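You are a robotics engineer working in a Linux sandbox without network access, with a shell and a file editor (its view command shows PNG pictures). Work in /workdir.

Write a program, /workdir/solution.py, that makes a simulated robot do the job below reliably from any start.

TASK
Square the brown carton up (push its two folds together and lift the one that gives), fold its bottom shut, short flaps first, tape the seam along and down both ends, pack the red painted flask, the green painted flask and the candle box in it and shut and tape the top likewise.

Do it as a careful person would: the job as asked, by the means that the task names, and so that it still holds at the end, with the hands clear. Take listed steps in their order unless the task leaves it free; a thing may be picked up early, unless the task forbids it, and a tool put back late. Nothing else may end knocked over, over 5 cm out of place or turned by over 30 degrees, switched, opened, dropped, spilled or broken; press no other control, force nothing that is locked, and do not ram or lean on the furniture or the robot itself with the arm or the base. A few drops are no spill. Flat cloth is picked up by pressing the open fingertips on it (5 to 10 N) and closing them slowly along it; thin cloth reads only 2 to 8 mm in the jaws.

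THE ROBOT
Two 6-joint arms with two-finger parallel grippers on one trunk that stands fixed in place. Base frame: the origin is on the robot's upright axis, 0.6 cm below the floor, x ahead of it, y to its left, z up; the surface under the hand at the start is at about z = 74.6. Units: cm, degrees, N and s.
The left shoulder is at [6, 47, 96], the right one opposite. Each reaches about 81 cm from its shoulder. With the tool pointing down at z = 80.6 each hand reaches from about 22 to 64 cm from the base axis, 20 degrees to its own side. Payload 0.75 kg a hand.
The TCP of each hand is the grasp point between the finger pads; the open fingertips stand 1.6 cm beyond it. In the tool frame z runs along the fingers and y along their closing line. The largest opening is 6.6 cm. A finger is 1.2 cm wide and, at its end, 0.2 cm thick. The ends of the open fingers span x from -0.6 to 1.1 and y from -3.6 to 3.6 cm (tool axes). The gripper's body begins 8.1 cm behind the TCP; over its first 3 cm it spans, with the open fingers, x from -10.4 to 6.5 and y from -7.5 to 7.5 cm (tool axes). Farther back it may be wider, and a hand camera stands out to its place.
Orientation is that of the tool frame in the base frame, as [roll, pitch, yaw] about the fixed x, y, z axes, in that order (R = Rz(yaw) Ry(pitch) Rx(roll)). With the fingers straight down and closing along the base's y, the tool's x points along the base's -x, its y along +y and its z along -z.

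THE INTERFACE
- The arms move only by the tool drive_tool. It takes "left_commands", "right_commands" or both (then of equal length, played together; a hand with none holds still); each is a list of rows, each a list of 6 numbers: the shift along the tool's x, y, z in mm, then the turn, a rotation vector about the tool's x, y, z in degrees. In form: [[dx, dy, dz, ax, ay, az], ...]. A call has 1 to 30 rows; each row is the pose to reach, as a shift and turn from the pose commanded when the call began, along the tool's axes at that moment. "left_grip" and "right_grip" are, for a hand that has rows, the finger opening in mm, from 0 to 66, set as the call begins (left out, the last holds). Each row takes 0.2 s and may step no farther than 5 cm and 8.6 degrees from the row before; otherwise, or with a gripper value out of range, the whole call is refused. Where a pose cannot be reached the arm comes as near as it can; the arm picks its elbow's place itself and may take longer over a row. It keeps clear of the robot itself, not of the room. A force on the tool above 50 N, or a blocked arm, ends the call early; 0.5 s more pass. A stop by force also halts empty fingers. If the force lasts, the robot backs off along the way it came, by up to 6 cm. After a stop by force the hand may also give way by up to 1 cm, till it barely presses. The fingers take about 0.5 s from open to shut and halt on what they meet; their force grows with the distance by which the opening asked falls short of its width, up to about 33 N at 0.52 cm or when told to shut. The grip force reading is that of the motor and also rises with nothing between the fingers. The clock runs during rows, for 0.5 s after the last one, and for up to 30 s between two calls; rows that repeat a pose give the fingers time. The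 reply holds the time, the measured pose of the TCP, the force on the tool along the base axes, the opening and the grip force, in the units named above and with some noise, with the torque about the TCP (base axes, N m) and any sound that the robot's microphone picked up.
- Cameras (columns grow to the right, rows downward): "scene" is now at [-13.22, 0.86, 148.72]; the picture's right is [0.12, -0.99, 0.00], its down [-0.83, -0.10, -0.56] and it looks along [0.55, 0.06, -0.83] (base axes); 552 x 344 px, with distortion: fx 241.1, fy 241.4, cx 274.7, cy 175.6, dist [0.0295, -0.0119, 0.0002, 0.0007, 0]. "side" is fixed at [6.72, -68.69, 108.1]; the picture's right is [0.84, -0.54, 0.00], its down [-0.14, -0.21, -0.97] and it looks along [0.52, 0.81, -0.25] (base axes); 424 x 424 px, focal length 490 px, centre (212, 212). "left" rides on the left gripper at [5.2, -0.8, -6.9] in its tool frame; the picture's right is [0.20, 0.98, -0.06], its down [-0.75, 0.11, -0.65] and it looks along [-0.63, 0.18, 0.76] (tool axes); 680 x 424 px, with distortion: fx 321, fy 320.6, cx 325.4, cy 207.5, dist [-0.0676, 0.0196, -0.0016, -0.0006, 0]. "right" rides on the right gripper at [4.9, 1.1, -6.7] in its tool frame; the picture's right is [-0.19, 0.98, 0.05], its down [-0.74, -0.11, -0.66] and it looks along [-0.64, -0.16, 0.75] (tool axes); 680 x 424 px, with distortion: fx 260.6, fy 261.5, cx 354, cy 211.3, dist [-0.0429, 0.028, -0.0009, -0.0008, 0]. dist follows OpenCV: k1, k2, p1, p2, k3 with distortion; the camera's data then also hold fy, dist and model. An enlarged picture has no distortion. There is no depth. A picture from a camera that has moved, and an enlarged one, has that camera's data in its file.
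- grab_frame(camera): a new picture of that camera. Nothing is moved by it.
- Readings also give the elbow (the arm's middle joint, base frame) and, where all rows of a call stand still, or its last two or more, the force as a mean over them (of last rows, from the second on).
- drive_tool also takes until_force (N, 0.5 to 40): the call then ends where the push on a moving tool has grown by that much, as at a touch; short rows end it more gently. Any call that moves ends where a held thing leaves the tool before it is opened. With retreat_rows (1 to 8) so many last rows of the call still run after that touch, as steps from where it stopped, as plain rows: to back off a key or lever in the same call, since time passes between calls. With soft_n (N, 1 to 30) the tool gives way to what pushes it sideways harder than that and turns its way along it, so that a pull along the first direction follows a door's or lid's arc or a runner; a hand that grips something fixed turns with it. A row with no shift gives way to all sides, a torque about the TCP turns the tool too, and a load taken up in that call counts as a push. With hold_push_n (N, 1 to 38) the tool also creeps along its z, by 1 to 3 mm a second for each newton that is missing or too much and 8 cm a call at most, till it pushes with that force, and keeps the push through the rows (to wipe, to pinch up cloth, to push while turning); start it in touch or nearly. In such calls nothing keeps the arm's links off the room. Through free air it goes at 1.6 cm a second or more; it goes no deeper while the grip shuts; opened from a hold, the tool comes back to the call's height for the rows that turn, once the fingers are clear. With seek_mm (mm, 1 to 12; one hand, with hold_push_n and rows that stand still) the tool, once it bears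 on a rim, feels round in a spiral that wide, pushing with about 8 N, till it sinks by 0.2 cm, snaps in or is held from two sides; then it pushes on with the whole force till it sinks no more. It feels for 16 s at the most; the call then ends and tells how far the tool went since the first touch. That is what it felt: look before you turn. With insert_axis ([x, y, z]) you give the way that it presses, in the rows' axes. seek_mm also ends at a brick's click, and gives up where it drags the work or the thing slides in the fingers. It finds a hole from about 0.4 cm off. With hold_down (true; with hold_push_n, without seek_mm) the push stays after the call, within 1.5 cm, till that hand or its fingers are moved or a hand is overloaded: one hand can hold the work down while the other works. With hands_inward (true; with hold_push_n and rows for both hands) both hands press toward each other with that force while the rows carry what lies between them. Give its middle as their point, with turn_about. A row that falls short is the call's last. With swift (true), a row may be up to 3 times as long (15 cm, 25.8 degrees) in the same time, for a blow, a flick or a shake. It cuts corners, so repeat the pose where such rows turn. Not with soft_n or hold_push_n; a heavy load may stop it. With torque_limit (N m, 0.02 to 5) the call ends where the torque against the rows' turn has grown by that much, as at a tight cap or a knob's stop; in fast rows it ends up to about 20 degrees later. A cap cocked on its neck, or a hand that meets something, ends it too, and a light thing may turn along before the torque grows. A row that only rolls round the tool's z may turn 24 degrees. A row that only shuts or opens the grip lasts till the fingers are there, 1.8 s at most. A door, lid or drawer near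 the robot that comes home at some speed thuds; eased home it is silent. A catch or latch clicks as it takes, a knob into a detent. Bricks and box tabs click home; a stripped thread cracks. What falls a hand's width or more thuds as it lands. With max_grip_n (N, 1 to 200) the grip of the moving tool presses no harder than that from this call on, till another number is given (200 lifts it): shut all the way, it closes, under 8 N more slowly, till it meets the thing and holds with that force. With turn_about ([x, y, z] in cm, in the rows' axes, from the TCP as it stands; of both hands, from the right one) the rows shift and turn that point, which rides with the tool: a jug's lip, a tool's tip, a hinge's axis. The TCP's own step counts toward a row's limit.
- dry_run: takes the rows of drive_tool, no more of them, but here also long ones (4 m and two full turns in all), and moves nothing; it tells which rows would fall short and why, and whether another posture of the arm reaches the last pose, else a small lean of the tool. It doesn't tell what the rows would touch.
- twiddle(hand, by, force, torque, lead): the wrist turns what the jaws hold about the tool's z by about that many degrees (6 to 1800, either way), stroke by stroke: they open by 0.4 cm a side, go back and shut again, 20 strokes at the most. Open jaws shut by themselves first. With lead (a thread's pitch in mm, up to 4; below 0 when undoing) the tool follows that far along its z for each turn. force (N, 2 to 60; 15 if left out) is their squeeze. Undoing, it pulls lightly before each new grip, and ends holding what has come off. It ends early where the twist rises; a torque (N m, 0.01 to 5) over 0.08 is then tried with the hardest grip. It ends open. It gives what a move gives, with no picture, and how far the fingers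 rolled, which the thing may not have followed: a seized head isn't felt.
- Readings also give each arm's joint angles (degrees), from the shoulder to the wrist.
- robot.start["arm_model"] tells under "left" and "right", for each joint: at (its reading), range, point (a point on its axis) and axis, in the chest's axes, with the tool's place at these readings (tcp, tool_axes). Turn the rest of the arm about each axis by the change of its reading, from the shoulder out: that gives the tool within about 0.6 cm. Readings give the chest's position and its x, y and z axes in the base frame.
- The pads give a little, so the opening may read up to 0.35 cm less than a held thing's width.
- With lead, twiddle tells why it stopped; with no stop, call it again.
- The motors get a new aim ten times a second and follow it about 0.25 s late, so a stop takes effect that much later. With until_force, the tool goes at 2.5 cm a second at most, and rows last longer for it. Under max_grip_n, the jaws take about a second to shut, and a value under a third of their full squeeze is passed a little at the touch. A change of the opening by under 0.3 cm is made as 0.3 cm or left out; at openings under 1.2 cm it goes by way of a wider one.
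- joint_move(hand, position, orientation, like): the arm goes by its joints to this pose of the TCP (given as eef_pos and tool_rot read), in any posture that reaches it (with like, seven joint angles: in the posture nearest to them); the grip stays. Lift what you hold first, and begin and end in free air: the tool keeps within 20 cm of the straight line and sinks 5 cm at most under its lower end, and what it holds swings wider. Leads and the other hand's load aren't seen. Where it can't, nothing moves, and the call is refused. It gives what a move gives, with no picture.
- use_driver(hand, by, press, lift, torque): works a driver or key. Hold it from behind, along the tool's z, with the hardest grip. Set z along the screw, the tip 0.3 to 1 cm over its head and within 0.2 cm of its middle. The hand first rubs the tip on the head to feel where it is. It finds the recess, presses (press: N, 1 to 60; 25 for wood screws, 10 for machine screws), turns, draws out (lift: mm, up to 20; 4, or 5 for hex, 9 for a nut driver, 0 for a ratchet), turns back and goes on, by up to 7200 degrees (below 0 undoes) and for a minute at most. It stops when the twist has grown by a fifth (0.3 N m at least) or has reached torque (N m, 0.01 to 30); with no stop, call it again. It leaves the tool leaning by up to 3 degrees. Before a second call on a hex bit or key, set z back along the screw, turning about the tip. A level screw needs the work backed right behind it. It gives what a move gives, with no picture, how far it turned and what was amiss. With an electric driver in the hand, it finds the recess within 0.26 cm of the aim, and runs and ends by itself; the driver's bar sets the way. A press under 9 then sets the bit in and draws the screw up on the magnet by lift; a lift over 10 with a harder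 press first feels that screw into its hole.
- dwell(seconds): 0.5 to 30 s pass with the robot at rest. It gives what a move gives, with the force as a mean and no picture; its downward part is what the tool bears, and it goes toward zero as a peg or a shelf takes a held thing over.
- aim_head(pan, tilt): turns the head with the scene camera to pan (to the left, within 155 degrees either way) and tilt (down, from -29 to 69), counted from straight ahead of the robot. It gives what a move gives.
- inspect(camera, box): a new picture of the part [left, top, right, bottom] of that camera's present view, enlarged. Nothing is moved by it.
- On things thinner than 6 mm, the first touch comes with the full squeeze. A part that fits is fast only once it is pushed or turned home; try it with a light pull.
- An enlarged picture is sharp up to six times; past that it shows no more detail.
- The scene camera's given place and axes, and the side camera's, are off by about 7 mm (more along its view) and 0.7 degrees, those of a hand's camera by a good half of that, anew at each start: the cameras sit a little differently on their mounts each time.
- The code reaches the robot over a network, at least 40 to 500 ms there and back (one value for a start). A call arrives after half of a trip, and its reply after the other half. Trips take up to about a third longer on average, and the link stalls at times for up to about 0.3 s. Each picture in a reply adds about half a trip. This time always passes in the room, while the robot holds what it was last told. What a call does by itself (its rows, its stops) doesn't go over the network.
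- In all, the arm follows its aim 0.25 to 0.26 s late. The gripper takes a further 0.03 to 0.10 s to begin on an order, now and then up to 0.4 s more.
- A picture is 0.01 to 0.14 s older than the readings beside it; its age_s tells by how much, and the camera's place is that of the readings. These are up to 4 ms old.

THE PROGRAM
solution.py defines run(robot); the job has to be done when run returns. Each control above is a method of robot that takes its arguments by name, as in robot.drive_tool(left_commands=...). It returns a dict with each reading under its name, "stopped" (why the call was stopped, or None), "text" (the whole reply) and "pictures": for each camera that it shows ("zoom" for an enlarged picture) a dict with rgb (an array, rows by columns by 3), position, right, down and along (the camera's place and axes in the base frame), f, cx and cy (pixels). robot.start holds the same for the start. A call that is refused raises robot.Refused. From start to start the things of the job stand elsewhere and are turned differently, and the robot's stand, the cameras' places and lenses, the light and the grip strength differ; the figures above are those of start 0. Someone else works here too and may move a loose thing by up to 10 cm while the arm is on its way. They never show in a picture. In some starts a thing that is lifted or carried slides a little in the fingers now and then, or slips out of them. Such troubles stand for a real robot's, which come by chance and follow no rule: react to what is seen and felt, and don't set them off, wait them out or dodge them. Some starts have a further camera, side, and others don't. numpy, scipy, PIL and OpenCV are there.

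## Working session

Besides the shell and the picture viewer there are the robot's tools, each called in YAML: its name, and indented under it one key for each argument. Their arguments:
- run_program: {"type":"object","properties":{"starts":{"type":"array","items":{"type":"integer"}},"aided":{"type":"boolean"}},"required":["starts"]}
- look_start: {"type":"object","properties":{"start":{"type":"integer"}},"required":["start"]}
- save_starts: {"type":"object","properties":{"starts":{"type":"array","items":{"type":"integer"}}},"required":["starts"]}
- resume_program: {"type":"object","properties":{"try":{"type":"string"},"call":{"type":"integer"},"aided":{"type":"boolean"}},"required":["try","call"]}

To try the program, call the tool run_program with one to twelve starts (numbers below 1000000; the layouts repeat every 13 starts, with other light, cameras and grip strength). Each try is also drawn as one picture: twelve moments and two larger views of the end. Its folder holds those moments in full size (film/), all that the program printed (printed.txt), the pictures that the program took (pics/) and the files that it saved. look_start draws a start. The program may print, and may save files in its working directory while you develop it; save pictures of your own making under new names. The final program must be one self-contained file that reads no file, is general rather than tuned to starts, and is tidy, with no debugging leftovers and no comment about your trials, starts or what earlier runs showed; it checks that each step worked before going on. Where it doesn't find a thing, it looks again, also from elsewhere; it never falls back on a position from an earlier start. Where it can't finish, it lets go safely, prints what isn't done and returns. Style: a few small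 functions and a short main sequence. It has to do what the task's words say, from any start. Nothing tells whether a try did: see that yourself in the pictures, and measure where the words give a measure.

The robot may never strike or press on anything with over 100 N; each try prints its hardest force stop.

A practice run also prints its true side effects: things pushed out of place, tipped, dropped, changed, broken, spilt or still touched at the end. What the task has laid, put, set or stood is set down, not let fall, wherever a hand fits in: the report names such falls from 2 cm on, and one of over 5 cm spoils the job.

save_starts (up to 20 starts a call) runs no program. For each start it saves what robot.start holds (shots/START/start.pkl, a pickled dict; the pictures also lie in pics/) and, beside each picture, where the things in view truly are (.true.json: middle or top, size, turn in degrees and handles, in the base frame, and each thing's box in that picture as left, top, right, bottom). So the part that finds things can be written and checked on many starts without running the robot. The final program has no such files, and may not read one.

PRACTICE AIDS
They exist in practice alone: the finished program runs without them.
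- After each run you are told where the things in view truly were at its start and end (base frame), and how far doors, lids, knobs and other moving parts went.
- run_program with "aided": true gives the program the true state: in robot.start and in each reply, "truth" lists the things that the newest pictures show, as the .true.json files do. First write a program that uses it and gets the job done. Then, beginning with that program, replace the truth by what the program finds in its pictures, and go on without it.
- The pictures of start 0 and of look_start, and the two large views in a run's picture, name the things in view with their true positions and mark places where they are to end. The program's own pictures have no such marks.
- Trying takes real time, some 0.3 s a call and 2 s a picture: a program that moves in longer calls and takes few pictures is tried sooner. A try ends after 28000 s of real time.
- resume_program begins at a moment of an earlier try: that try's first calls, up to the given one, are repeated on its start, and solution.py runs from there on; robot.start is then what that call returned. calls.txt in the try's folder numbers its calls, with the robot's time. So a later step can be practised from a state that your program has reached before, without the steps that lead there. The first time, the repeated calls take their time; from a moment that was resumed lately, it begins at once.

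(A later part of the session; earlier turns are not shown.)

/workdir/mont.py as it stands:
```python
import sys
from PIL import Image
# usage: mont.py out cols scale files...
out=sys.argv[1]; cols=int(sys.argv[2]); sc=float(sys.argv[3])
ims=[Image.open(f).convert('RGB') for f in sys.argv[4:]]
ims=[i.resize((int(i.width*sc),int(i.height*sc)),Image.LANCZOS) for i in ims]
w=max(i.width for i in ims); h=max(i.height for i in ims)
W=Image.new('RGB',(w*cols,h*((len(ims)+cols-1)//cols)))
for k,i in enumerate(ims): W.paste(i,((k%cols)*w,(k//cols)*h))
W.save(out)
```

View /tmp/a.png

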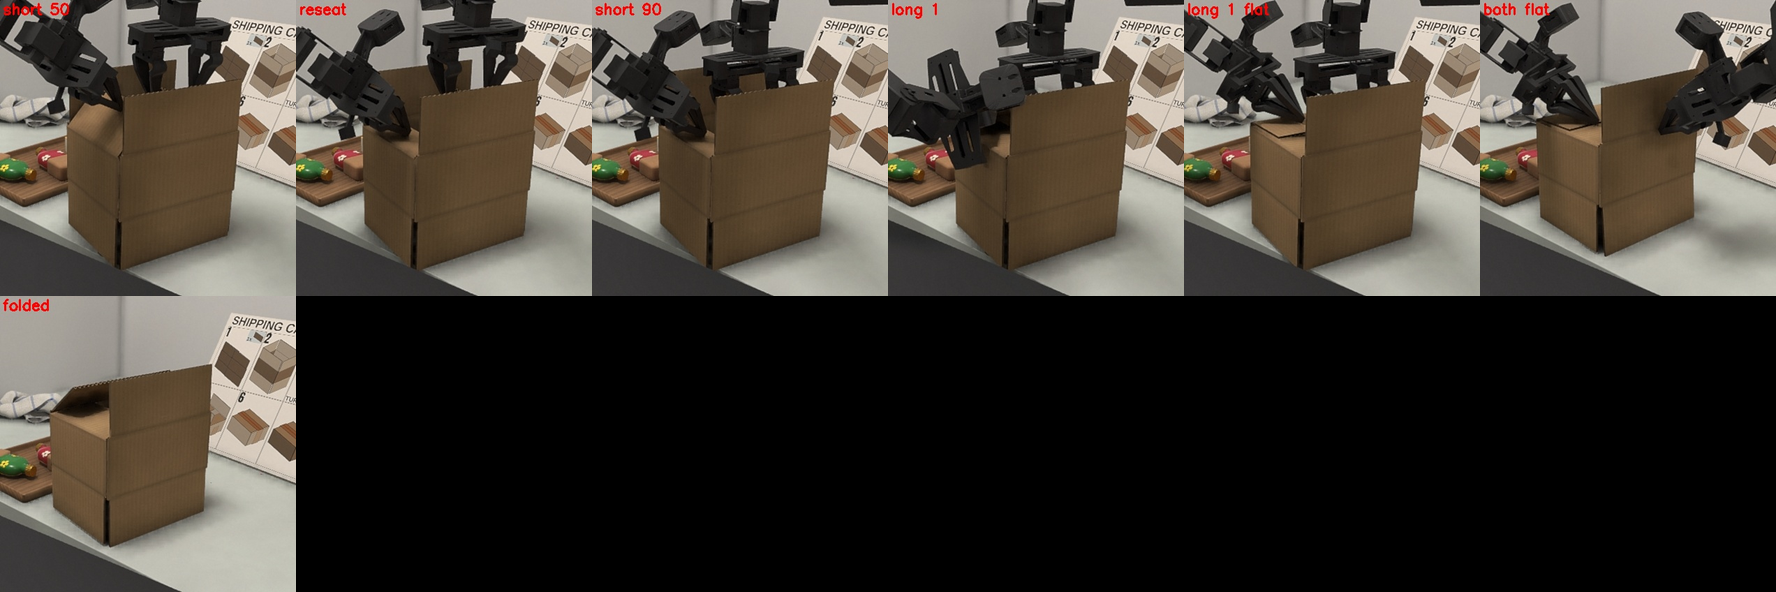

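```bash
cd /workdir && cat src/a_base.py
```

```text
import cv2
import numpy as np
from scipy.ndimage import gaussian_filter, map_coordinates
from scipy.optimize import least_squares
from scipy.spatial.transform import Rotation

# ---------------------------------------------------------------- geometry (cm, degrees, N)

X, Y, Z = np.eye(3)
NONE = np.zeros(3)
DOWN = np.diag([-1., 1, -1])
TIP = 1.6  # fingertips beyond the TCP
inv, norm = np.linalg.inv, np.linalg.norm


class Failed(Exception):
    """A step could not be done."""


def cosd(a):
    return np.cos(np.radians(a))


def sind(a):
    return np.sin(np.radians(a))


def wrap(a, period=360):
    return (a + period / 2) % period - period / 2


def heading(v):
    return np.degrees(np.arctan2(v[1], v[0]))


def rot(axis, a):
    return cv2.Rodrigues(np.radians(a) / norm(axis) * np.asarray(axis, float))[0]


def rotvec(R):
    return Rotation.from_matrix(R).as_rotvec(degrees=True)


def turned(v):
    return cv2.Rodrigues(np.radians(np.asarray(v, float)))[0]


def pose(p=NONE, R=np.eye(3)):
    T = np.eye(4)
    T[:3, :3], T[:3, 3] = R, p
    return T


def place(T, points):
    return np.asarray(points, float) @ T[:3, :3].T + T[:3, 3]


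def shift(T, d):
    return pose(d) @ T


def blend(A, B, k):
    return pose(A[:3, 3] + k * (B - A)[:3, 3], A[:3, :3] @ turned(k * rotvec(A[:3, :3].T @ B[:3, :3])))


def tips(frame, p, toward, tilt, roll=0):
    """TCP pose with the fingertips at p of a frame, pointing toward a heading, tilted from straight down."""
    return frame @ pose(p, rot(Z, toward) @ rot(Y, -tilt) @ DOWN @ rot(Z, roll)) @ pose(-TIP * Z)


# ---------------------------------------------------------------- the arms

SIDE = {"left": 1, "right": -1}
SHOULDER = {hand: np.array([6, 47 * s, 96.]) for hand, s in SIDE.items()}
UPPER, FORE, PALM, KINK = 30.58, 30., 20., 11.25
LOW = np.array([-175, -104, 22, -175, -105, -175.])
HIGH = np.array([175, 70, 178, 175, 126, 175.])
PLAY = np.array([.12, .84, .52, .27, .27, .25])  # how far friction leaves each joint behind
SAG = np.array([0, .6, .45, .65, .4, 0])  # droop for 30 cm of lever
STIFF = np.array([130, 400, 400, 120, 120, 15.])  # N cm a degree


def chain(hand, q):
    """TCP pose for six joint angles, and a point and the axis of each joint."""
    s, S = SIDE[hand], SHOULDER[hand]
    A = rot(Z, -s * q[0])
    E = S + UPPER * (A @ rot(Y, q[1] + KINK))[:, 2]
    C = A @ rot(Y, q[1] + q[2])
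    W = E + FORE * C[:, 2]
    D = C @ rot(Z, -s * q[3])
    G = D @ rot(Y, q[4]) @ rot(Z, -s * q[5])
    axes = [-s * Z, A[:, 1], A[:, 1], -s * C[:, 2], D[:, 1], -s * G[:, 2]]
    return pose(W + PALM * G[:, 2], G), np.array([S, S, E, W, W, W]), np.array(axes)


def forward(hand, q):
    return chain(hand, q)[0]


def inverse(hand, T, flip=False):
    """Joint angles for a TCP pose; flip takes the posture with the wrist bent the other way."""
    s = SIDE[hand]
    w = T[:3, 3] - PALM * T[:3, 2] - SHOULDER[hand]
    d = min(norm(w), UPPER + FORE - .01)
    rise = np.degrees(np.arctan2(norm(w[:2]), w[2]) - np.arccos((UPPER**2 + d * d - FORE**2) / (2 * UPPER * d)))
    bend = 180 - np.degrees(np.arccos((UPPER**2 + FORE**2 - d * d) / (2 * UPPER * FORE)))
    M = (rot(Z, heading(w)) @ rot(Y, rise + bend)).T @ T[:3, :3]
    a, b, c = heading(M[:, 2]), np.degrees(np.arccos(np.clip(M[2, 2], -1, 1))), heading([-M[2, 0], M[2, 1]])
    if flip:
        a, b, c = wrap(a + 180), -b, wrap(c + 180)
    return np.array([-s * heading(w), rise - KINK, bend + KINK, -s * a, b, -s * c])


def leeway(hand, way, flip):
    """Degrees by which a row of poses keeps off the joint limits and off the straight wrist."""
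    Q = np.array([inverse(hand, T, flip) for T in way])
    if len(Q) > 1 and abs(np.diff(Q, axis=0)).max() > 150:
        return -99.
    return min((Q - LOW).min(), (HIGH - Q).min(), abs(Q[:, 4]).min() - 5)


def best_leeway(hand, way):
    return max(leeway(hand, way, False), leeway(hand, way, True))


class Arm:
    """What is known of one arm and what it was last told."""

    def __init__(self, hand):
        self.hand = hand
        self.zero = np.zeros(6)  # true minus read joint angles
        self.trim = np.zeros(6)  # measured rest of the lag
        self.play = np.zeros(6)  # side of its friction band that each joint is on
        self.force, self.point = NONE, TIP * Z  # push on the work, and where on the tool it acts
        self.load, self.middle = 0., NONE  # weight carried, and where on the tool it acts
        self.goal = self.sent = None

    def command(self, q):
        """Pose to ask for so that the soft joints end up at q while they bear their loads."""
        q = q - self.zero
        T, points, axes = chain(self.hand, q)

        def torque(at, force):
            return (np.cross(at - points, force) * axes).sum(1)

        mass = np.array([(T[:3, 3] + points[3]) / 2] * 3 + [T[:3, 3]] * 3)
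        loads = torque(place(T, self.point), self.force) + torque(place(T, self.middle), self.load * Z)
        return forward(self.hand, q + SAG * torque(mass, Z) / 30 + loads / STIFF + self.play * PLAY + self.trim)


class Arms:
    """Moves the hands through true poses, making up for joint offsets, friction and give."""

    def __init__(self, robot):
        self.robot, self.heard = robot, []
        self.arm = {hand: Arm(hand) for hand in SIDE}
        self.now = robot.dwell(seconds=.5)
        for hand in SIDE:
            self.restart(hand)

    def read(self, hand):
        return np.delete(self.now[hand + "_joint angles"], 2)

    def at(self, hand):
        return forward(hand, self.read(hand) + self.arm[hand].zero)

    def goal(self, hand):
        return forward(hand, self.arm[hand].goal)

    def opening(self, hand):
        return self.now[hand + "_grip_width"]

    def restart(self, hand):
        """Go on from where the hand has got to."""
        arm = self.arm[hand]
        arm.force, arm.play, arm.trim = NONE, np.zeros(6), np.zeros(6)
        arm.goal = self.read(hand) + arm.zero
        arm.sent = arm.command(arm.goal)

    def anchor(self, hand):
        """Give the present goal as an absolute pose, so that later rows count from a known one."""
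        arm = self.arm[hand]
        T = arm.command(arm.goal)
        angles = Rotation.from_matrix(T[:3, :3]).as_euler("xyz", degrees=True)
        self.now = self.robot.joint_move(hand=hand, position=T[:3, 3].tolist(), orientation=angles.tolist(),
                                         like=np.insert(arm.goal - arm.zero, 2, 0).tolist())
        arm.sent = T

    def drive(self, rows, **options):
        """Play rows of (joint angles, push) for one hand or both."""
        count = max(map(len, rows.values()))
        for first in range(0, count, 30):
            for hand, way in rows.items():
                arm, commands = self.arm[hand], []
                back = inv(arm.sent)
                for i in range(first, min(first + 30, count)):
                    q, arm.force = way[min(i, len(way) - 1)]
                    arm.play = np.clip(arm.play + np.clip((q - arm.goal) / .1, -1.4, 1.4), -1, 1)
                    arm.goal, arm.sent = q, arm.command(q)
                    step = back @ arm.sent
                    commands.append([*map(float, 10 * step[:3, 3]), *map(float, rotvec(step[:3, :3]))])
                options[hand + "_commands"] = commands
            self.now = self.robot.drive_tool(**options)
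            self.heard += [line for line in self.now["text"].splitlines() if line.startswith("heard")]
            if self.now["stopped"]:
                for hand in rows:
                    self.restart(hand)
                raise Failed(f"the arm was stopped: {self.now['stopped']}")

    def move(self, left=None, right=None, step=2., turn=5., push=None, hold=0, **options):
        """Go in straight lines through one pose or a list; push gives a hand's force, for all or for each."""
        ways = {h: np.reshape(w, (-1, 4, 4)) for h, w in (("left", left), ("right", right)) if w is not None}
        forces = {h: np.reshape((push or {}).get(h, NONE), (-1, 3)) for h in ways}
        last = {h: (self.goal(h), self.arm[h].force) for h in ways}
        rows = {h: [] for h in ways}
        for i in range(max(map(len, ways.values()))):
            aims = {h: (ways[h][:i + 1][-1], forces[h][:i + 1][-1]) for h in ways}
            count = 1
            for h, (T, force) in aims.items():
                change = inv(last[h][0]) @ T
                length = norm(change[:3, 3]) + norm(force - last[h][1]) / 4
                count = max(count, int(np.ceil(max(length / step, norm(rotvec(change[:3, :3])) / turn))))
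            for h, (T, force) in aims.items():
                for k in np.linspace(0, 1, count + 1)[1:]:
                    q = inverse(h, blend(last[h][0], T, k), self.arm[h].goal[4] < 0)
                    rows[h].append((q, last[h][1] + k * (force - last[h][1])))
            last = aims
        self.drive({h: way + way[-1:] * hold for h, way in rows.items()}, **options)

    def sweep(self, hand, T, flip, point, step):
        """Rows that take a point of the tool straight to its place in T while the wrist joints turn evenly."""
        start, end = self.arm[hand].goal, inverse(hand, T, flip)
        a, b = place(self.goal(hand), point), place(T, point)
        count = int(max(norm(b - a) / step, abs(end - start).max() / (3 * step))) + 1
        while True:
            way = [start]
            for k in np.linspace(0, 1, count + 1)[1:]:
                q = start + k * (end - start)
                for _ in range(8):
                    now, points, axes = chain(hand, q)
                    J = np.radians(np.cross(axes[:3], place(now, point) - points[:3])).T
                    miss = a + k * (b - a) - place(now, point)
                    q[:3] += np.linalg.solve(J.T @ J + 1e-3 * np.eye(3), J.T @ miss)
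                    q[2] = max(q[2], min(LOW[2] + 6, start[2], end[2]))
                way.append(q)
            turns = [forward(hand, q)[:3, :3] for q in way]
            if max(norm(rotvec(A.T @ B)) for A, B in zip(turns, turns[1:])) < 6.5:
                return [(q, NONE) for q in way[1:]]
            count += count // 4 + 1

    def fly(self, left=None, right=None, step=3., point=NONE, **options):
        """Go through free air to the first of some poses, in the posture that suits them all."""
        rows = {}
        for hand, way in (("left", left), ("right", right)):
            if way is not None:
                way = np.reshape(way, (-1, 4, 4))
                flip = leeway(hand, way, False) < min(15, leeway(hand, way, True) - 1)
                rows[hand] = self.sweep(hand, way[0], flip, point, step)
        self.drive(rows, **options)
        for hand in rows:
            if abs(self.read(hand) + self.arm[hand].zero - self.arm[hand].goal).max() > 20:
                self.anchor(hand)

    def grip(self, hand, mm, **options):
        self.drive({hand: [(self.arm[hand].goal, self.arm[hand].force)] * 4}, **{hand + "_grip": mm}, **options)

    def park(self, *hands, **options):
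        """Take the hands out of the head camera's view of the work."""
        self.fly(**{h: pose([32, 40 * SIDE[h], 108], DOWN) for h in hands}, **options)
```

```bash
cd /workdir && cat src/c_steps.py && cat src/dbg.py && cat src/t.py && cat src/t_all.py && cat mk.sh last.sh && cat fake.py
```

```text
# ---------------------------------------------------------------- shutting and taping

HALF = np.array([10.18, 7.68])  # the walls' middle planes
BOARD, FLAP, WALL = .36, 7.6, 9.1
ON_FLAPS, ON_BOTTOM = WALL + FLAP, WALL + BOARD / 2  # height of the upper creases over the table
GUN_GRIP = pose([-4.6, -1.87, .4], rot(Y, -27) @ DOWN)
ROLLER = np.array([14.5, -5.2, .15])


def flap_axes(side, a):
    """Directions along a flap that is folded in by a, and out of its outer face."""
    return Z * cosd(a) - side * sind(a), side * cosd(a) + Z * sind(a)


def on_flap(side, a, r, off=BOARD / 2):
    """Point of the box frame r from a flap's crease and off its middle plane."""
    along, out = flap_axes(side, a)
    return np.r_[side[:2] * HALF, -.35 * abs(side[0])] + r * along + off * out


def fold_short_flaps(arms, box):
    """Both hands push the short flaps in; the right one's open fingers end up holding both."""
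    def left(a, off=.6, up=0, r=6.2, aside=2):
        return tips(box, on_flap(X, a, r, off) + [0, aside, up], 180, 52)

    def right(a, off=BOARD / 2, up=0):
        p = on_flap(-X, a, 6.6, off) + [3.3, 2, up]
        return tips(box, p, -90, np.interp(p[2], [0, 7], [0, 14]))

    def forces(side, angles):
        return [-box[:3, :3] @ flap_axes(side, a)[1] * min(4, a / 5) for a in angles]

    arms.fly([left(0, 2.5, 7), left(95)], [right(0, 2.5, 4), right(90)], left_grip=0, right_grip=66)
    arms.move(left(0, 2.5), right(0, 2.5), step=1.)
    A = [0, 12, 25, 38, 50]
    arms.move([left(a) for a in A], [right(a) for a in A], step=.5, push={"left": forces(X, A), "right": forces(-X, A)})
    dbg('short 50')
    A = [65, 80, 100]
    arms.move(left=[left(a) for a in A], step=.7, push={"left": forces(X, A)})
    arms.move(left=[left(70), left(40), left(40, r=5, aside=-1)], step=1.2)
    A = [60, 80, 95]
    arms.move(left=[left(a, r=5, aside=-1) for a in A], step=.7, push={"left": forces(X, A)})
    dbg('reseat')
    A = [65, 80, 90]
    arms.move(right=[right(a) for a in A], step=.7, push={"right": forces(-X, A)})
    dbg('short 90')
    arms.move(left=shift(left(95, up=3, r=5, aside=-1), 9 * box[:3, 0]), right=right(90), push={"right": -6 * Z}, step=1.2)


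def brace(box):
    """Pose in which the left hand's open fingers bear on the left flap, clear of the seam."""
    return tips(box, [0, -5.3, .6], 120, 55, 0)


def fold_long_flaps(arms, box):
    """The left hand folds its flap over the held short ones by a pinch; the right hand pushes the other down."""
    def pinch(a, back=0):
        along, out = flap_axes(-Y, a)
        z = -X * sind(60) - along * cosd(60)
        return box @ pose(on_flap(-Y, a, 5.8, 0) + (6.5 + back) * X, np.c_[np.cross(out, z), out, z])

    def left(a, off=.6, up=0):
        return tips(box, on_flap(-Y, a, 5.2, off) + [3, 0, up], 125, 58)

    def right(a, off=.6, up=0):
        return tips(box, on_flap(Y, a, 5.6, off) + [-1.5, 0, up], -75, 55)

    R = box[:3, :3]
    arms.fly(left=[pinch(0, 8), pinch(62)], left_grip=45)
    arms.move(left=pinch(0), step=1.)
    arms.grip("left", 0)
    A = [15, 30, 45, 62]
    arms.move(left=[pinch(a) for a in A], push={"left": [-4 * R @ sum(flap_axes(-Y, a)) for a in A]}, step=.7)
    dbg('long 1')
    arms.move(left=pinch(36), step=.7)
    arms.grip("left", 30)
    arms.move(left=pinch(36, 8))
    arms.fly(left=[shift(left(0, 3), 9 * R[:, 0]), left(90)], left_grip=0)
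    arms.move(left=left(0, 3))
    A = [30, 45, 60, 75, 90]
    arms.move(left=[left(a) for a in A], push={"left": [(30 - a) / 8 * R @ flap_axes(-Y, a)[1] for a in A]}, step=.7)
    arms.move(left=left(90), push={"left": -15 * Z}, step=.7)
    dbg('long 1 flat')
    arms.move(right=tips(box, [-3, 2, 10], -90, 20))
    arms.fly(right=[right(0, 2.5, 5), right(90)], right_grip=0)
    arms.move(right=right(0, 2.5))
    A = [0, 15, 30, 45, 60, 75, 90]
    push = np.array([-min(6, a / 3) * R @ flap_axes(Y, a)[1] for a in A])
    arms.move(left(90), [right(a) for a in A], step=.6, push={"left": -push * [1, 1, 0] - 15 * Z, "right": push})
    arms.move(right=right(90), push={"right": -10 * Z}, hold=8)
    dbg('both flat')
    arms.move(*[shift(arms.goal(h), R @ [0, -6 * s, 10]) for h, s in SIDE.items()], step=1.2)


def gun_at(box, s, z, lean):
    """TCP pose with the roller's axis at s along the seam and z over the creases, the gun leaning forward."""
    R = rot(Y, lean) @ np.c_[-Z, -X, Y]
    return box @ pose([s, 0, z] - R @ ROLLER, R) @ GUN_GRIP


def take_gun(arms, gun):
    G = gun @ GUN_GRIP
    arms.fly(right=[shift(G, 12 * Z), G], right_grip=50)
    arms.move(right=shift(G, 3 * Z))
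    arms.move(right=shift(G, .3 * Z), step=.7)
    arms.grip("right", 0)
    arm = arms.arm["right"]
    arm.load, arm.middle, arm.point = 5, np.array([-4, 1.9, 2]), place(inv(GUN_GRIP), ROLLER)
    arms.move(right=shift(G, 4 * Z), step=.8)
    arms.move(right=shift(G, 30 * Z))


def put_gun_back(arms, gun):
    G = gun @ GUN_GRIP
    arms.fly(right=[shift(G, 34 * Z), G], step=2.)
    arms.move(right=shift(G, 4 * Z))
    arms.move(right=G, step=.6)
    arm = arms.arm["right"]
    arm.load, arm.point = 0, TIP * Z
    arms.move(right=G)
    arms.grip("right", 50)
    arms.move(right=shift(G, 12 * Z))


def tape_seam(arms, box):
    """One strip from the far end wall along the seam and down the near one, while the left hand holds the box."""
    def roll(*points, push=NONE, step=.6):
        arms.move(right=[gun_at(box, *p) for p in points], push={"right": box[:3, :3] @ push}, step=step)

    def straddle(z):
        return tips(box, [6.5, 0, z], 180, 50)

    end, top, foot = HALF[0] + BOARD / 2 + 1.2, BOARD / 2 + 1.2, -4.4
    roller = arms.arm["right"].point
    arms.fly(left=[straddle(11), straddle(0)], left_grip=66)
    arms.move(left=straddle(6.5))
    arms.move(left=straddle(.6), push={"left": -14 * Z}, step=.7)
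    arms.fly(right=[gun_at(box, -end - 3, 5, 0), gun_at(box, -end, foot, 0), gun_at(box, 0, top, 0), gun_at(box, 10, top, 0)], step=2.)
    roll((-end - 1.5, foot, 0), step=1.2)
    roll((-end, foot, 0), (-end, -.6, 0), push=3.5 * X)
    dbg('start wall')
    roll((-end - .2, top + 1.2, 0), (-9.4, top + 1.2, 0))
    roll((-9.4, top - .2, 0), (0, top - .2, 0), push=-6 * Z)
    dbg('mid')
    arms.move(left=straddle(4), step=1.2)
    arms.fly(left=[shift(brace(box), 3 * Z), brace(box)], left_grip=0, step=2.)
    arms.move(left=brace(box), push={"left": -16 * Z}, step=.7)
    roll((9.6, top - .2, 0), push=-6 * Z)
    dbg('end')
    roll((9.6, top + 1.5, 0))
    arms.fly(right=[gun_at(box, end + 1.2, top + 1, 45), gun_at(box, end, foot, 45)], point=roller, step=1.)
    dbg('corner')
    roll((end + 1, -.8, 45))
    roll((end, -.8, 45), (end, foot, 45), push=-3.5 * X)
    dbg('far wall')
    roll((end + 2, foot, 45), (end + 6, top + 6, 45), step=1.2)
    dbg('cut')
    arms.move(left=shift(brace(box), box[:3, :3] @ [0, -6, 6]))
    arms.park("left")


def turn_over(arms, box, table, spot):
    """Squeeze the long walls between the open hands, lift, roll half a turn and set the box down on its bottom."""
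    def hands(frame, k=0, gap=0.):
        return [tips(frame, -s * (HALF[1] + BOARD / 2 + .3 + gap) * Y, 90 * s, 60 + 60 * k, 180) for s in SIDE.values()]

    def carry(frames, K, step):
        left, right = zip(*map(hands, frames, K))
        arms.move(left, right, step=step, turn=4., push={h: 11 * s * box[:3, 1] for h, s in SIDE.items()})

    depth = 5.2
    start = box @ pose(-depth * Z)
    end = shift(spot, (depth + BOARD / 2) * Z)
    K = np.linspace(0, 1, 19)
    lifted = [blend(shift(start, 5.5 * Z), shift(end, 11.5 * Z), k) for k in K]
    ways = [[start] + [T @ pose(R=rot(Y, a * k)) for T, k in zip(lifted, K)] + [end @ pose(R=rot(Y, a))] for a in (180, -180)]
    K = np.r_[0, K, 1]
    way = max(ways, key=lambda way: min(map(best_leeway, SIDE, zip(*map(hands, way, K)))))
    print('#', [list(map(best_leeway, SIDE, zip(*map(hands, way, K)))) for way in ways])
    arms.fly(*zip(hands(shift(start, 14 * Z), gap=6), *map(hands, way, K)), left_grip=66, right_grip=66)
    arms.move(*hands(start, gap=2))
    arms.move(*hands(start), step=.7)
    carry(way[:1], K[:1], .5)
    dbg('squeeze')
    carry(way[1:2], K[1:2], .8)
    dbg('lift')
    carry(way[2:11], K[2:11], 1.)
    dbg('half')
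    carry(way[11:-1], K[11:-1], 1.)
    dbg('full')
    carry(way[-1:], K[-1:], .6)
    dbg('down')
    arms.move(*hands(way[-1], 1, 2), step=.7)
    arms.move(*hands(shift(way[-1], 18 * Z), 1, 7))
    arms.park(*SIDE)


def stand_up(arms, tube, spot):
    """Pinch the upper bottom flap of the lying tube and stand the tube at the spot, bottom up."""
    grip = pose([3, -8.3, HALF[1]], rot(Z, 20) @ np.c_[X, -Z, Y])
    end = spot @ pose((ON_FLAPS - WALL / 2) * Z, rot(X, -90))
    yaw = wrap(heading(spot[:3, 0]) - heading(tube[:3, 0]))
    a, b = tube[:3, 3] + 8 * Z, end[:3, 3] + 3 * Z
    way = [tube] + [pose(a + k * (b - a), rot(Z, k * yaw) @ tube[:3, :3] @ rot(X, -90 * min(1, 1.5 * k)))
                    for k in np.linspace(0, 1, 13)] + [end]
    grip = max((grip @ pose(R=rot(Z, a)) for a in (0, 180)), key=lambda g: best_leeway("right", [T @ g for T in way]))
    way = [T @ grip for T in way]
    print('#', best_leeway("right", way))
    before = shift(way[0], -6 * tube[:3, 1])
    arms.fly(right=[shift(before, 12 * Z), before] + way, right_grip=40)
    arms.move(right=before)
    arms.move(right=way[0], step=1.2)
    arms.grip("right", 0)
    arms.move(right=way[1], step=1.)
    arms.move(right=way[2:-1])
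    arms.move(right=shift(way[-1], .1 * Z), step=.6)
    dbg('stood')
    arms.grip("right", 25)
    arms.move(right=shift(way[-1], 8 * Z))
    arms.park("right")


# ---- debugging
import pickle,os,json
np.set_printoptions(precision=2,suppress=True,linewidth=200)
def fm(v,n=1): return ','.join('-' if x is None else f'{x:.{n}f}' for x in v) if v is not None else 'None'
def dproject(pic,P):
    P=np.atleast_2d(P)-pic['position']; z=P@pic['along']
    return np.c_[pic['cx']+pic['f']*(P@pic['right'])/z,pic['cy']+pic['f']*(P@pic['down'])/z]
class Spy:
    def __init__(s,robot):
        s.robot=robot; s.start=robot.start; s.Refused=robot.Refused; s.truth={}; s.pics={}; s.note(robot.start); s.arms=None; s.n=0; s.snd=''
    def note(s,r):
        for t in r.get('truth') or []: s.truth[t['name'].replace('brown carton ','')]=t
        s.pics.update(r.get('pictures',{}))
        if r.get('stopped'): print('  STOPPED',r['stopped'])
        for l in r['text'].split('\n'):
            if l.startswith('heard'): s.snd=getattr(s,'snd','')+l[6:]
            elif not l.startswith(('time_s','left_','right_','chest','head pan','left joints','right joints')) and 'of its own' not in l and l.strip() not in('','taken'): print('  TXT',l[:200])
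        return r
    def __getattr__(s,n):
        def f(**k):
            s.n+=1
            if n=='joint_move': print('  jm',k['hand'])
            return s.note(getattr(s.robot,n)(**k))
        return f
    def zoom(s,cam,P,rad):
        if cam not in s.pics or cam in SIDE:
            try: s.grab_frame(camera=cam)
            except s.Refused: return s.zoom('scene',P,rad)
        pic=s.pics[cam]; u,v=dproject(pic,np.array(P,float))[0]; H,W=pic['rgb'].shape[:2]
        r=rad*pic['f']/((np.array(P)-pic['position'])@pic['along'])
        try: return s.inspect(camera=cam,box=[max(0,int(u-r*W/H)),max(0,int(v-r)),min(W,int(u+r*W/H)),min(H,int(v+r))])['pictures']['zoom']
        except s.Refused: pass
_drive=Arms.drive
def drive(self,rows,**k):
    for h,w in rows.items():
        Q=np.array([self.arm[h].goal]+[q for q,f in w])-self.arm[h].zero
        m=np.minimum(Q-LOW,HIGH-Q); i=m.min(1).argmin()
        if m.min()<3 or abs(np.diff(Q,axis=0)).max()>25:
            import traceback; print('# LIMIT',h,fm(Q[i],0),'jump %.0f'%abs(np.diff(Q,axis=0)).max(),[t.line[:60] for t in traceback.extract_stack()[-4:-2]])
    return _drive(self,rows,**k)
Arms.drive=drive
ZOOM=['side',np.array([41,-3,88.]),22]
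def dbg(tag,pic=True):
    s=SPY; a=s.arms
    if pic and ZOOM[0]:
        p=s.zoom(*ZOOM)
        if p: im=p['rgb'][...,::-1].copy(); cv2.putText(im,tag,(4,20),0,.7,(0,0,255),2); cv2.imwrite(f'd{s.n:04d}.jpg',im)
    t=s.truth; c=t.get('brown carton',{})
    print(f'{tag} [{s.n}] C',fm(c.get('centre')),c.get('yaw'),c.get('tilt'),'W',fm([t.get('right wall',t.get('left wall',{})).get('now')],0),*[fm([t.get(f'{n} {m} flap',{}).get('now') for n in('left','right','front','back')],0) for m in('bottom','top')],*['e'+fm((a.at(h)-a.goal(h))[:3,3]) for h in SIDE],s.snd); s.snd=''
def true_carton():
    s=SPY; s.truth={k:v for k,v in s.truth.items() if 'wall' not in k and 'flap' not in k and k!='brown carton'}; s.grab_frame(camera='scene'); t=s.truth
    for f in('first.pkl','last.pkl')[os.path.exists('first.pkl'):]: pickle.dump(dict(s.arms.now,truth=list(t.values()),pictures=s.pics),open(f,'wb'))
    th=[t[n]['now'] if n!='back wall' else 180-t[n]['now'] for n in('left wall','right wall','back wall') if n in t]; th=th[0] if th else 90
    e=np.array([cosd(th),0,sind(th)]); r=10*X+.18*np.array([sind(th),0,-cosd(th)])
    W={'front':-7.5*e-.18*Z,'back':7.5*e+.18*Z,'right':r,'left':-r}; A=[];B=[]
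    if 'brown carton' in t: A.append(W['front']); B.append(t['brown carton']['centre'])
    for n,w in W.items():
        if n+' wall' in t: A.append(w); B.append(t[n+' wall']['centre'])
        for m,k in(('top',1),('bottom',-1)):
            if f'{n} {m} flap' in t: A.append(w+k*Y*(4.2 if n in('left','right') else 4.55)); B.append(t[f'{n} {m} flap']['pivot'])
    A=np.array(A); B=np.array(B); R=Rotation.align_vectors(B-B.mean(0),A-A.mean(0))[0].as_matrix()
    return pose(B.mean(0)-R@A.mean(0),R),th
def true_box():
    C,th=true_carton(); yaw=160+wrap(heading(C[:3,0])-160,180)
    return pose(C[:3,3]+4.55*Z,rot(Z,yaw))
def begin(robot,zero=None):
    global SPY
    SPY=Spy(robot); arms=SPY.arms=Arms(SPY)
    if zero:
        for h in SIDE: arms.arm[h].zero=np.array(zero[h]); arms.restart(h)
    return arms
DQ2={'left':[-.2,.4,-.5,1.8,-.8,-5.2],'right':[.1,.4,-.5,-.6,.8,1.9]}
def run(robot):
    arms=begin(robot,DQ2); table=74.9; fake=hasattr(type(robot),'fake')
    spot=pose([41,-3.3,table],rot(Z,160)); gun=pose([47.0,-41.7,77.8],rot(Z,-9))
    see=lambda z: shift(spot,z*Z) if fake else true_box()
    for h in SIDE: arms.anchor(h)
    box=see(ON_FLAPS); print('# box',fm(box[:3,3]),heading(box[:3,0]))
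    fold_short_flaps(arms,box); fold_long_flaps(arms,box); arms.park(*SIDE); dbg('folded')
    box=see(ON_FLAPS); print('# box',fm(box[:3,3]),heading(box[:3,0]))
    take_gun(arms,gun); tape_seam(arms,box); put_gun_back(arms,gun); arms.park('right'); dbg('taped')
    box=see(ON_FLAPS); print('# box',fm(box[:3,3]),heading(box[:3,0]))
    turn_over(arms,box,table,spot); dbg('over')
    if fake:
        box=see(ON_BOTTOM); print('# low'); fold_short_flaps(arms,box); fold_long_flaps(arms,box); arms.park(*SIDE);take_gun(arms,gun); tape_seam(arms,box); put_gun_back(arms,gun)
def run(robot):
    arms=begin(robot,DQ2); table=74.9; fake=hasattr(type(robot),'fake')
    spot=pose([41,-3.3,table],rot(Z,160)); gun=pose([47.0,-41.7,77.8],rot(Z,-9))
    see=lambda z: shift(spot,z*Z) if fake else true_box()
    for h in SIDE: arms.anchor(h)
    arms.move(*[shift(arms.goal(h),max(0,104-arms.goal(h)[2,3])*Z) for h in SIDE]); arms.park(*SIDE)
    tube=pose([45,-2,82.8],rot(Z,-90)) if fake else true_carton()[0]
    stand_up(arms,tube,spot)
    box=see(ON_FLAPS); print('# box',fm(box[:3,3]),heading(box[:3,0]))
    fold_short_flaps(arms,box); fold_long_flaps(arms,box); arms.park(*SIDE); dbg('folded')
    box=see(ON_FLAPS); print('# box',fm(box[:3,3]),heading(box[:3,0]))
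    take_gun(arms,gun); tape_seam(arms,box); put_gun_back(arms,gun); arms.park('right'); dbg('taped')
    box=see(ON_FLAPS); print('# box',fm(box[:3,3]),heading(box[:3,0]))
    turn_over(arms,box,table,spot); dbg('over')
    if fake:
        box=see(ON_BOTTOM); print('# low'); fold_short_flaps(arms,box); fold_long_flaps(arms,box); arms.park(*SIDE);take_gun(arms,gun); tape_seam(arms,box); put_gun_back(arms,gun)
#!/bin/bash
# mk.sh [test.py] : dev build of solution.py = src/[a-f]_*.py + dbg + test
cd /workdir; cat src/[a-f]_*.py src/dbg.py ${1:-src/t.py} > solution.py; python3 -m py_compile solution.py
#!/bin/bash
# last.sh cols scale [glob] [run]: montage of a run's debug pictures into /tmp/a.png
d=$(ls -d /workdir/runs/${4}* | sort -V | tail -1)
python3 /workdir/mont.py /tmp/a.png $1 $2 $(eval ls $d/${3:-d*.jpg} | sort -V)
import sys,pickle,runpy,os,glob,io,contextlib,numpy as np
G=runpy.run_path('/workdir/solution.py'); g=G['run'].__globals__
class Fake:
    fake=1
    class Refused(Exception): pass
    def __init__(s,f):
        s.r=pickle.load(open(f,'rb')); s.r['text']=''; s.r['stopped']=None; s.start=s.r
        for k in('zoom','left','right','side'): s.r['pictures'].setdefault(k,s.r['pictures']['scene'])
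    def out(s):
        r=dict(s.r); a=g['SPY'].arms if 'SPY' in g else None
        if a:
            for h,arm in a.arm.items(): r[h+'_joint angles']=np.insert(arm.goal-arm.zero,2,0)
        return r
    def drive_tool(s,**k):
        for h in('left','right'):
            if h+'_commands' in k:
                d=np.array([[0]*6]+k[h+'_commands']); R=[g['turned'](v) for v in d[:,3:]]
                a=max(np.linalg.norm(g['rotvec'](A.T@B)) for A,B in zip(R,R[1:])); l=np.linalg.norm(np.diff(d[:,:3],axis=0),axis=1).max()
                if a>8.5 or l>49: import traceback; print('# ROW',h,round(a,1),round(l),[t.line[:60] for t in traceback.extract_stack()[-7:-5]])
        return s.out()
    def __getattr__(s,n): return lambda **k:s.out()
os.chdir('/tmp'); o=io.StringIO()
try:
    with contextlib.redirect_stdout(o): G['run'](Fake('/workdir/shots/2/start.pkl'))
except Exception as e:
    import traceback; print([t.line[:110] for t in traceback.extract_tb(e.__traceback__)[1:]],repr(e))
print('\n'.join(l for l in o.getvalue().split('\n') if l.startswith('#')))
```

```bash
cd /workdir; ls runs | tail -15; ls dev; cat runs/042_start2/printed.txt | cut -c1-200 | head -30
```

```text
028_start2
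029_start2
030_start2
031_start2
032_start2
033_start2
034_start2
035_start2
036_start2
037_start2
038_start2
039_start2
040_start2
041_start2
042_start2
an1.py
an2.py
an3.py
an4.py
box.py
e1.py
e2.py
e3.py
e4.py
e5.py
e6.py
e7.py
e7_long.py
e7_stand.py
gunlib.py
lib.py
vis.py
  jm left
  jm right
# box 41.0,-3.3,91.6 159.7580756985135
short 50 [9] C 43.9,3.5,87.1 159.0 90 W 88 52,42,1,0 0,-0,0,1 e-0.3,-0.3,-0.2 e-0.2,-0.2,-0.5 
reseat [13] C 43.8,3.5,87.1 159.0 90 W 87 53,99,1,-1 0,-0,0,1 e0.0,0.0,-0.4 e-0.3,-0.1,-0.6 
short 90 [15] C 43.8,3.5,87.1 159.0 90 W 87 92,102,0,-1 0,-0,1,0 e0.1,0.1,-0.6 e0.1,-0.1,-0.4 
long 1 [21] C 43.8,3.5,87.1 158.0 90 W 88 94,93,60,-1 0,-0,1,0 e-0.3,-0.4,-0.2 e-0.0,-0.1,-0.6 
long 1 flat [29] C 43.8,3.5,87.1 158.0 90 W 87 94,93,90,-1 0,-0,1,0 e0.1,-0.0,-0.0 e-0.1,-0.1,-0.6 
both flat [35] C 45.7,8.2,86.7 167.0 89 W 87 90,90,90,2 0,0,19,-5 e0.5,0.6,-0.5 e1.0,-1.3,-0.9 
folded [38] C 45.9,9.4,87.0 165.0 90 W 88 89,85,51,1 0,0,8,-1 e-0.2,-0.0,0.4 e-0.1,-0.1,0.2 
# box 43.5,2.1,91.6 164.63983378201556
# LIMIT right 27,51,14,41,68,127 jump 6 ['take_gun(arms,gun); tape_seam(arms,box); put_gun_back(arms,g', 'arms.fly(right=[gun_at(box, -end - 3, 5, 0), gun_at(box, -en']
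# LIMIT right 28,57,14,44,68,134 jump 17 ['roll((-end - 1.5, foot, 0), step=1.2)', 'arms.move(right=[gun_at(box, *p) for p in points], push={"ri']
  STOPPED stopped in row 2 (right hand): the force on the tool passed its limit at 50 N (the readings are from after the stop); the commanded pose is now the measured one
  TXT stops so far: 1, the hardest at 50 N
  TXT stopped in row 2 (right hand): the force on the tool passed its limit at 50 N (the readings are from after the stop); the commanded pose is now the measured one
Traceback (most recent call last):
  File "solution.py", line 574, in run
    take_gun(arms,gun); tape_seam(arms,box); put_gun_back(arms,gun); arms.park('right'); dbg('taped')
                        ~~~~~~~~~^^^^^^^^^^
  File "solution.py", line 410, in tape_seam
    roll((-end - 1.5, foot, 0), step=1.2)
    ~~~~^^^^^^^^^^^^^^^^^^^^^^^^^^^^^^^^^
  File "solution.py", line 399, in roll
    arms.move(right=[gun_at(box, *p) for p in points], push={"right": box[:3, :3] @ push}, step=step)
    ~~~~~~~~~^^^^^^^^^^^^^^^^^^^^^^^^^^^^^^^^^^^^^^^^^^^^^^^^^^^^^^^^^^^^^^^^^^^^^^^^^^^^^^^^^^^^^^^^
```

```bash
cd /workdir && ./last.sh 3 0.8 && ls runs/042_start2 runs/042_start2/film; cat runs/042_start2/calls.txt | cut -c1-100 | sed -n 66,140p
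```

```text
runs/042_start2:
calls.txt
d0009.jpg
d0013.jpg
d0015.jpg
d0021.jpg
d0029.jpg
d0035.jpg
d0038.jpg
film
film.png
first.pkl
last.pkl
pics
printed.txt
solution.py

runs/042_start2/film:
00_123s.png
01_123s.png
02_126s.png
03_145s.png
04_154s.png
05_163s.png
06_173s.png
07_183s.png
08_193s.png
09_216s.png
10_230s.png
11_236s.png
66 122.9 s drive_tool
67 123.0 s grab_frame
68 124.2 s dwell
69 125.1 s joint_move
70 126.0 s joint_move
71 126.1 s grab_frame
72 130.1 s drive_tool
73 132.1 s drive_tool
74 137.0 s drive_tool
75 137.1 s grab_frame
76 137.3 s inspect
77 140.1 s drive_tool
78 142.7 s drive_tool
79 145.3 s drive_tool
80 145.5 s inspect
81 147.8 s drive_tool
82 147.9 s inspect
83 150.5 s drive_tool
84 151.7 s drive_tool
85 154.2 s drive_tool
86 155.8 s drive_tool
87 159.6 s drive_tool
88 159.7 s inspect
89 161.7 s drive_tool
90 163.3 s drive_tool
91 164.8 s drive_tool
92 171.1 s drive_tool
93 172.7 s drive_tool
94 177.4 s drive_tool
95 178.6 s drive_tool
96 178.8 s inspect
97 180.7 s drive_tool
98 182.9 s drive_tool
99 184.2 s drive_tool
100 190.7 s drive_tool
101 193.1 s drive_tool
102 193.2 s inspect
103 196.7 s drive_tool
104 202.8 s drive_tool
105 203.0 s inspect
106 203.2 s grab_frame
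107 205.5 s drive_tool
108 207.4 s drive_tool
109 209.0 s drive_tool
110 210.7 s drive_tool
111 212.3 s drive_tool
112 215.6 s drive_tool
113 219.0 s drive_tool
114 220.3 s drive_tool
115 223.7 s drive_tool
116 230.5 s drive_tool
117 234.6 s drive_tool
118 235.8 s drive_tool
```

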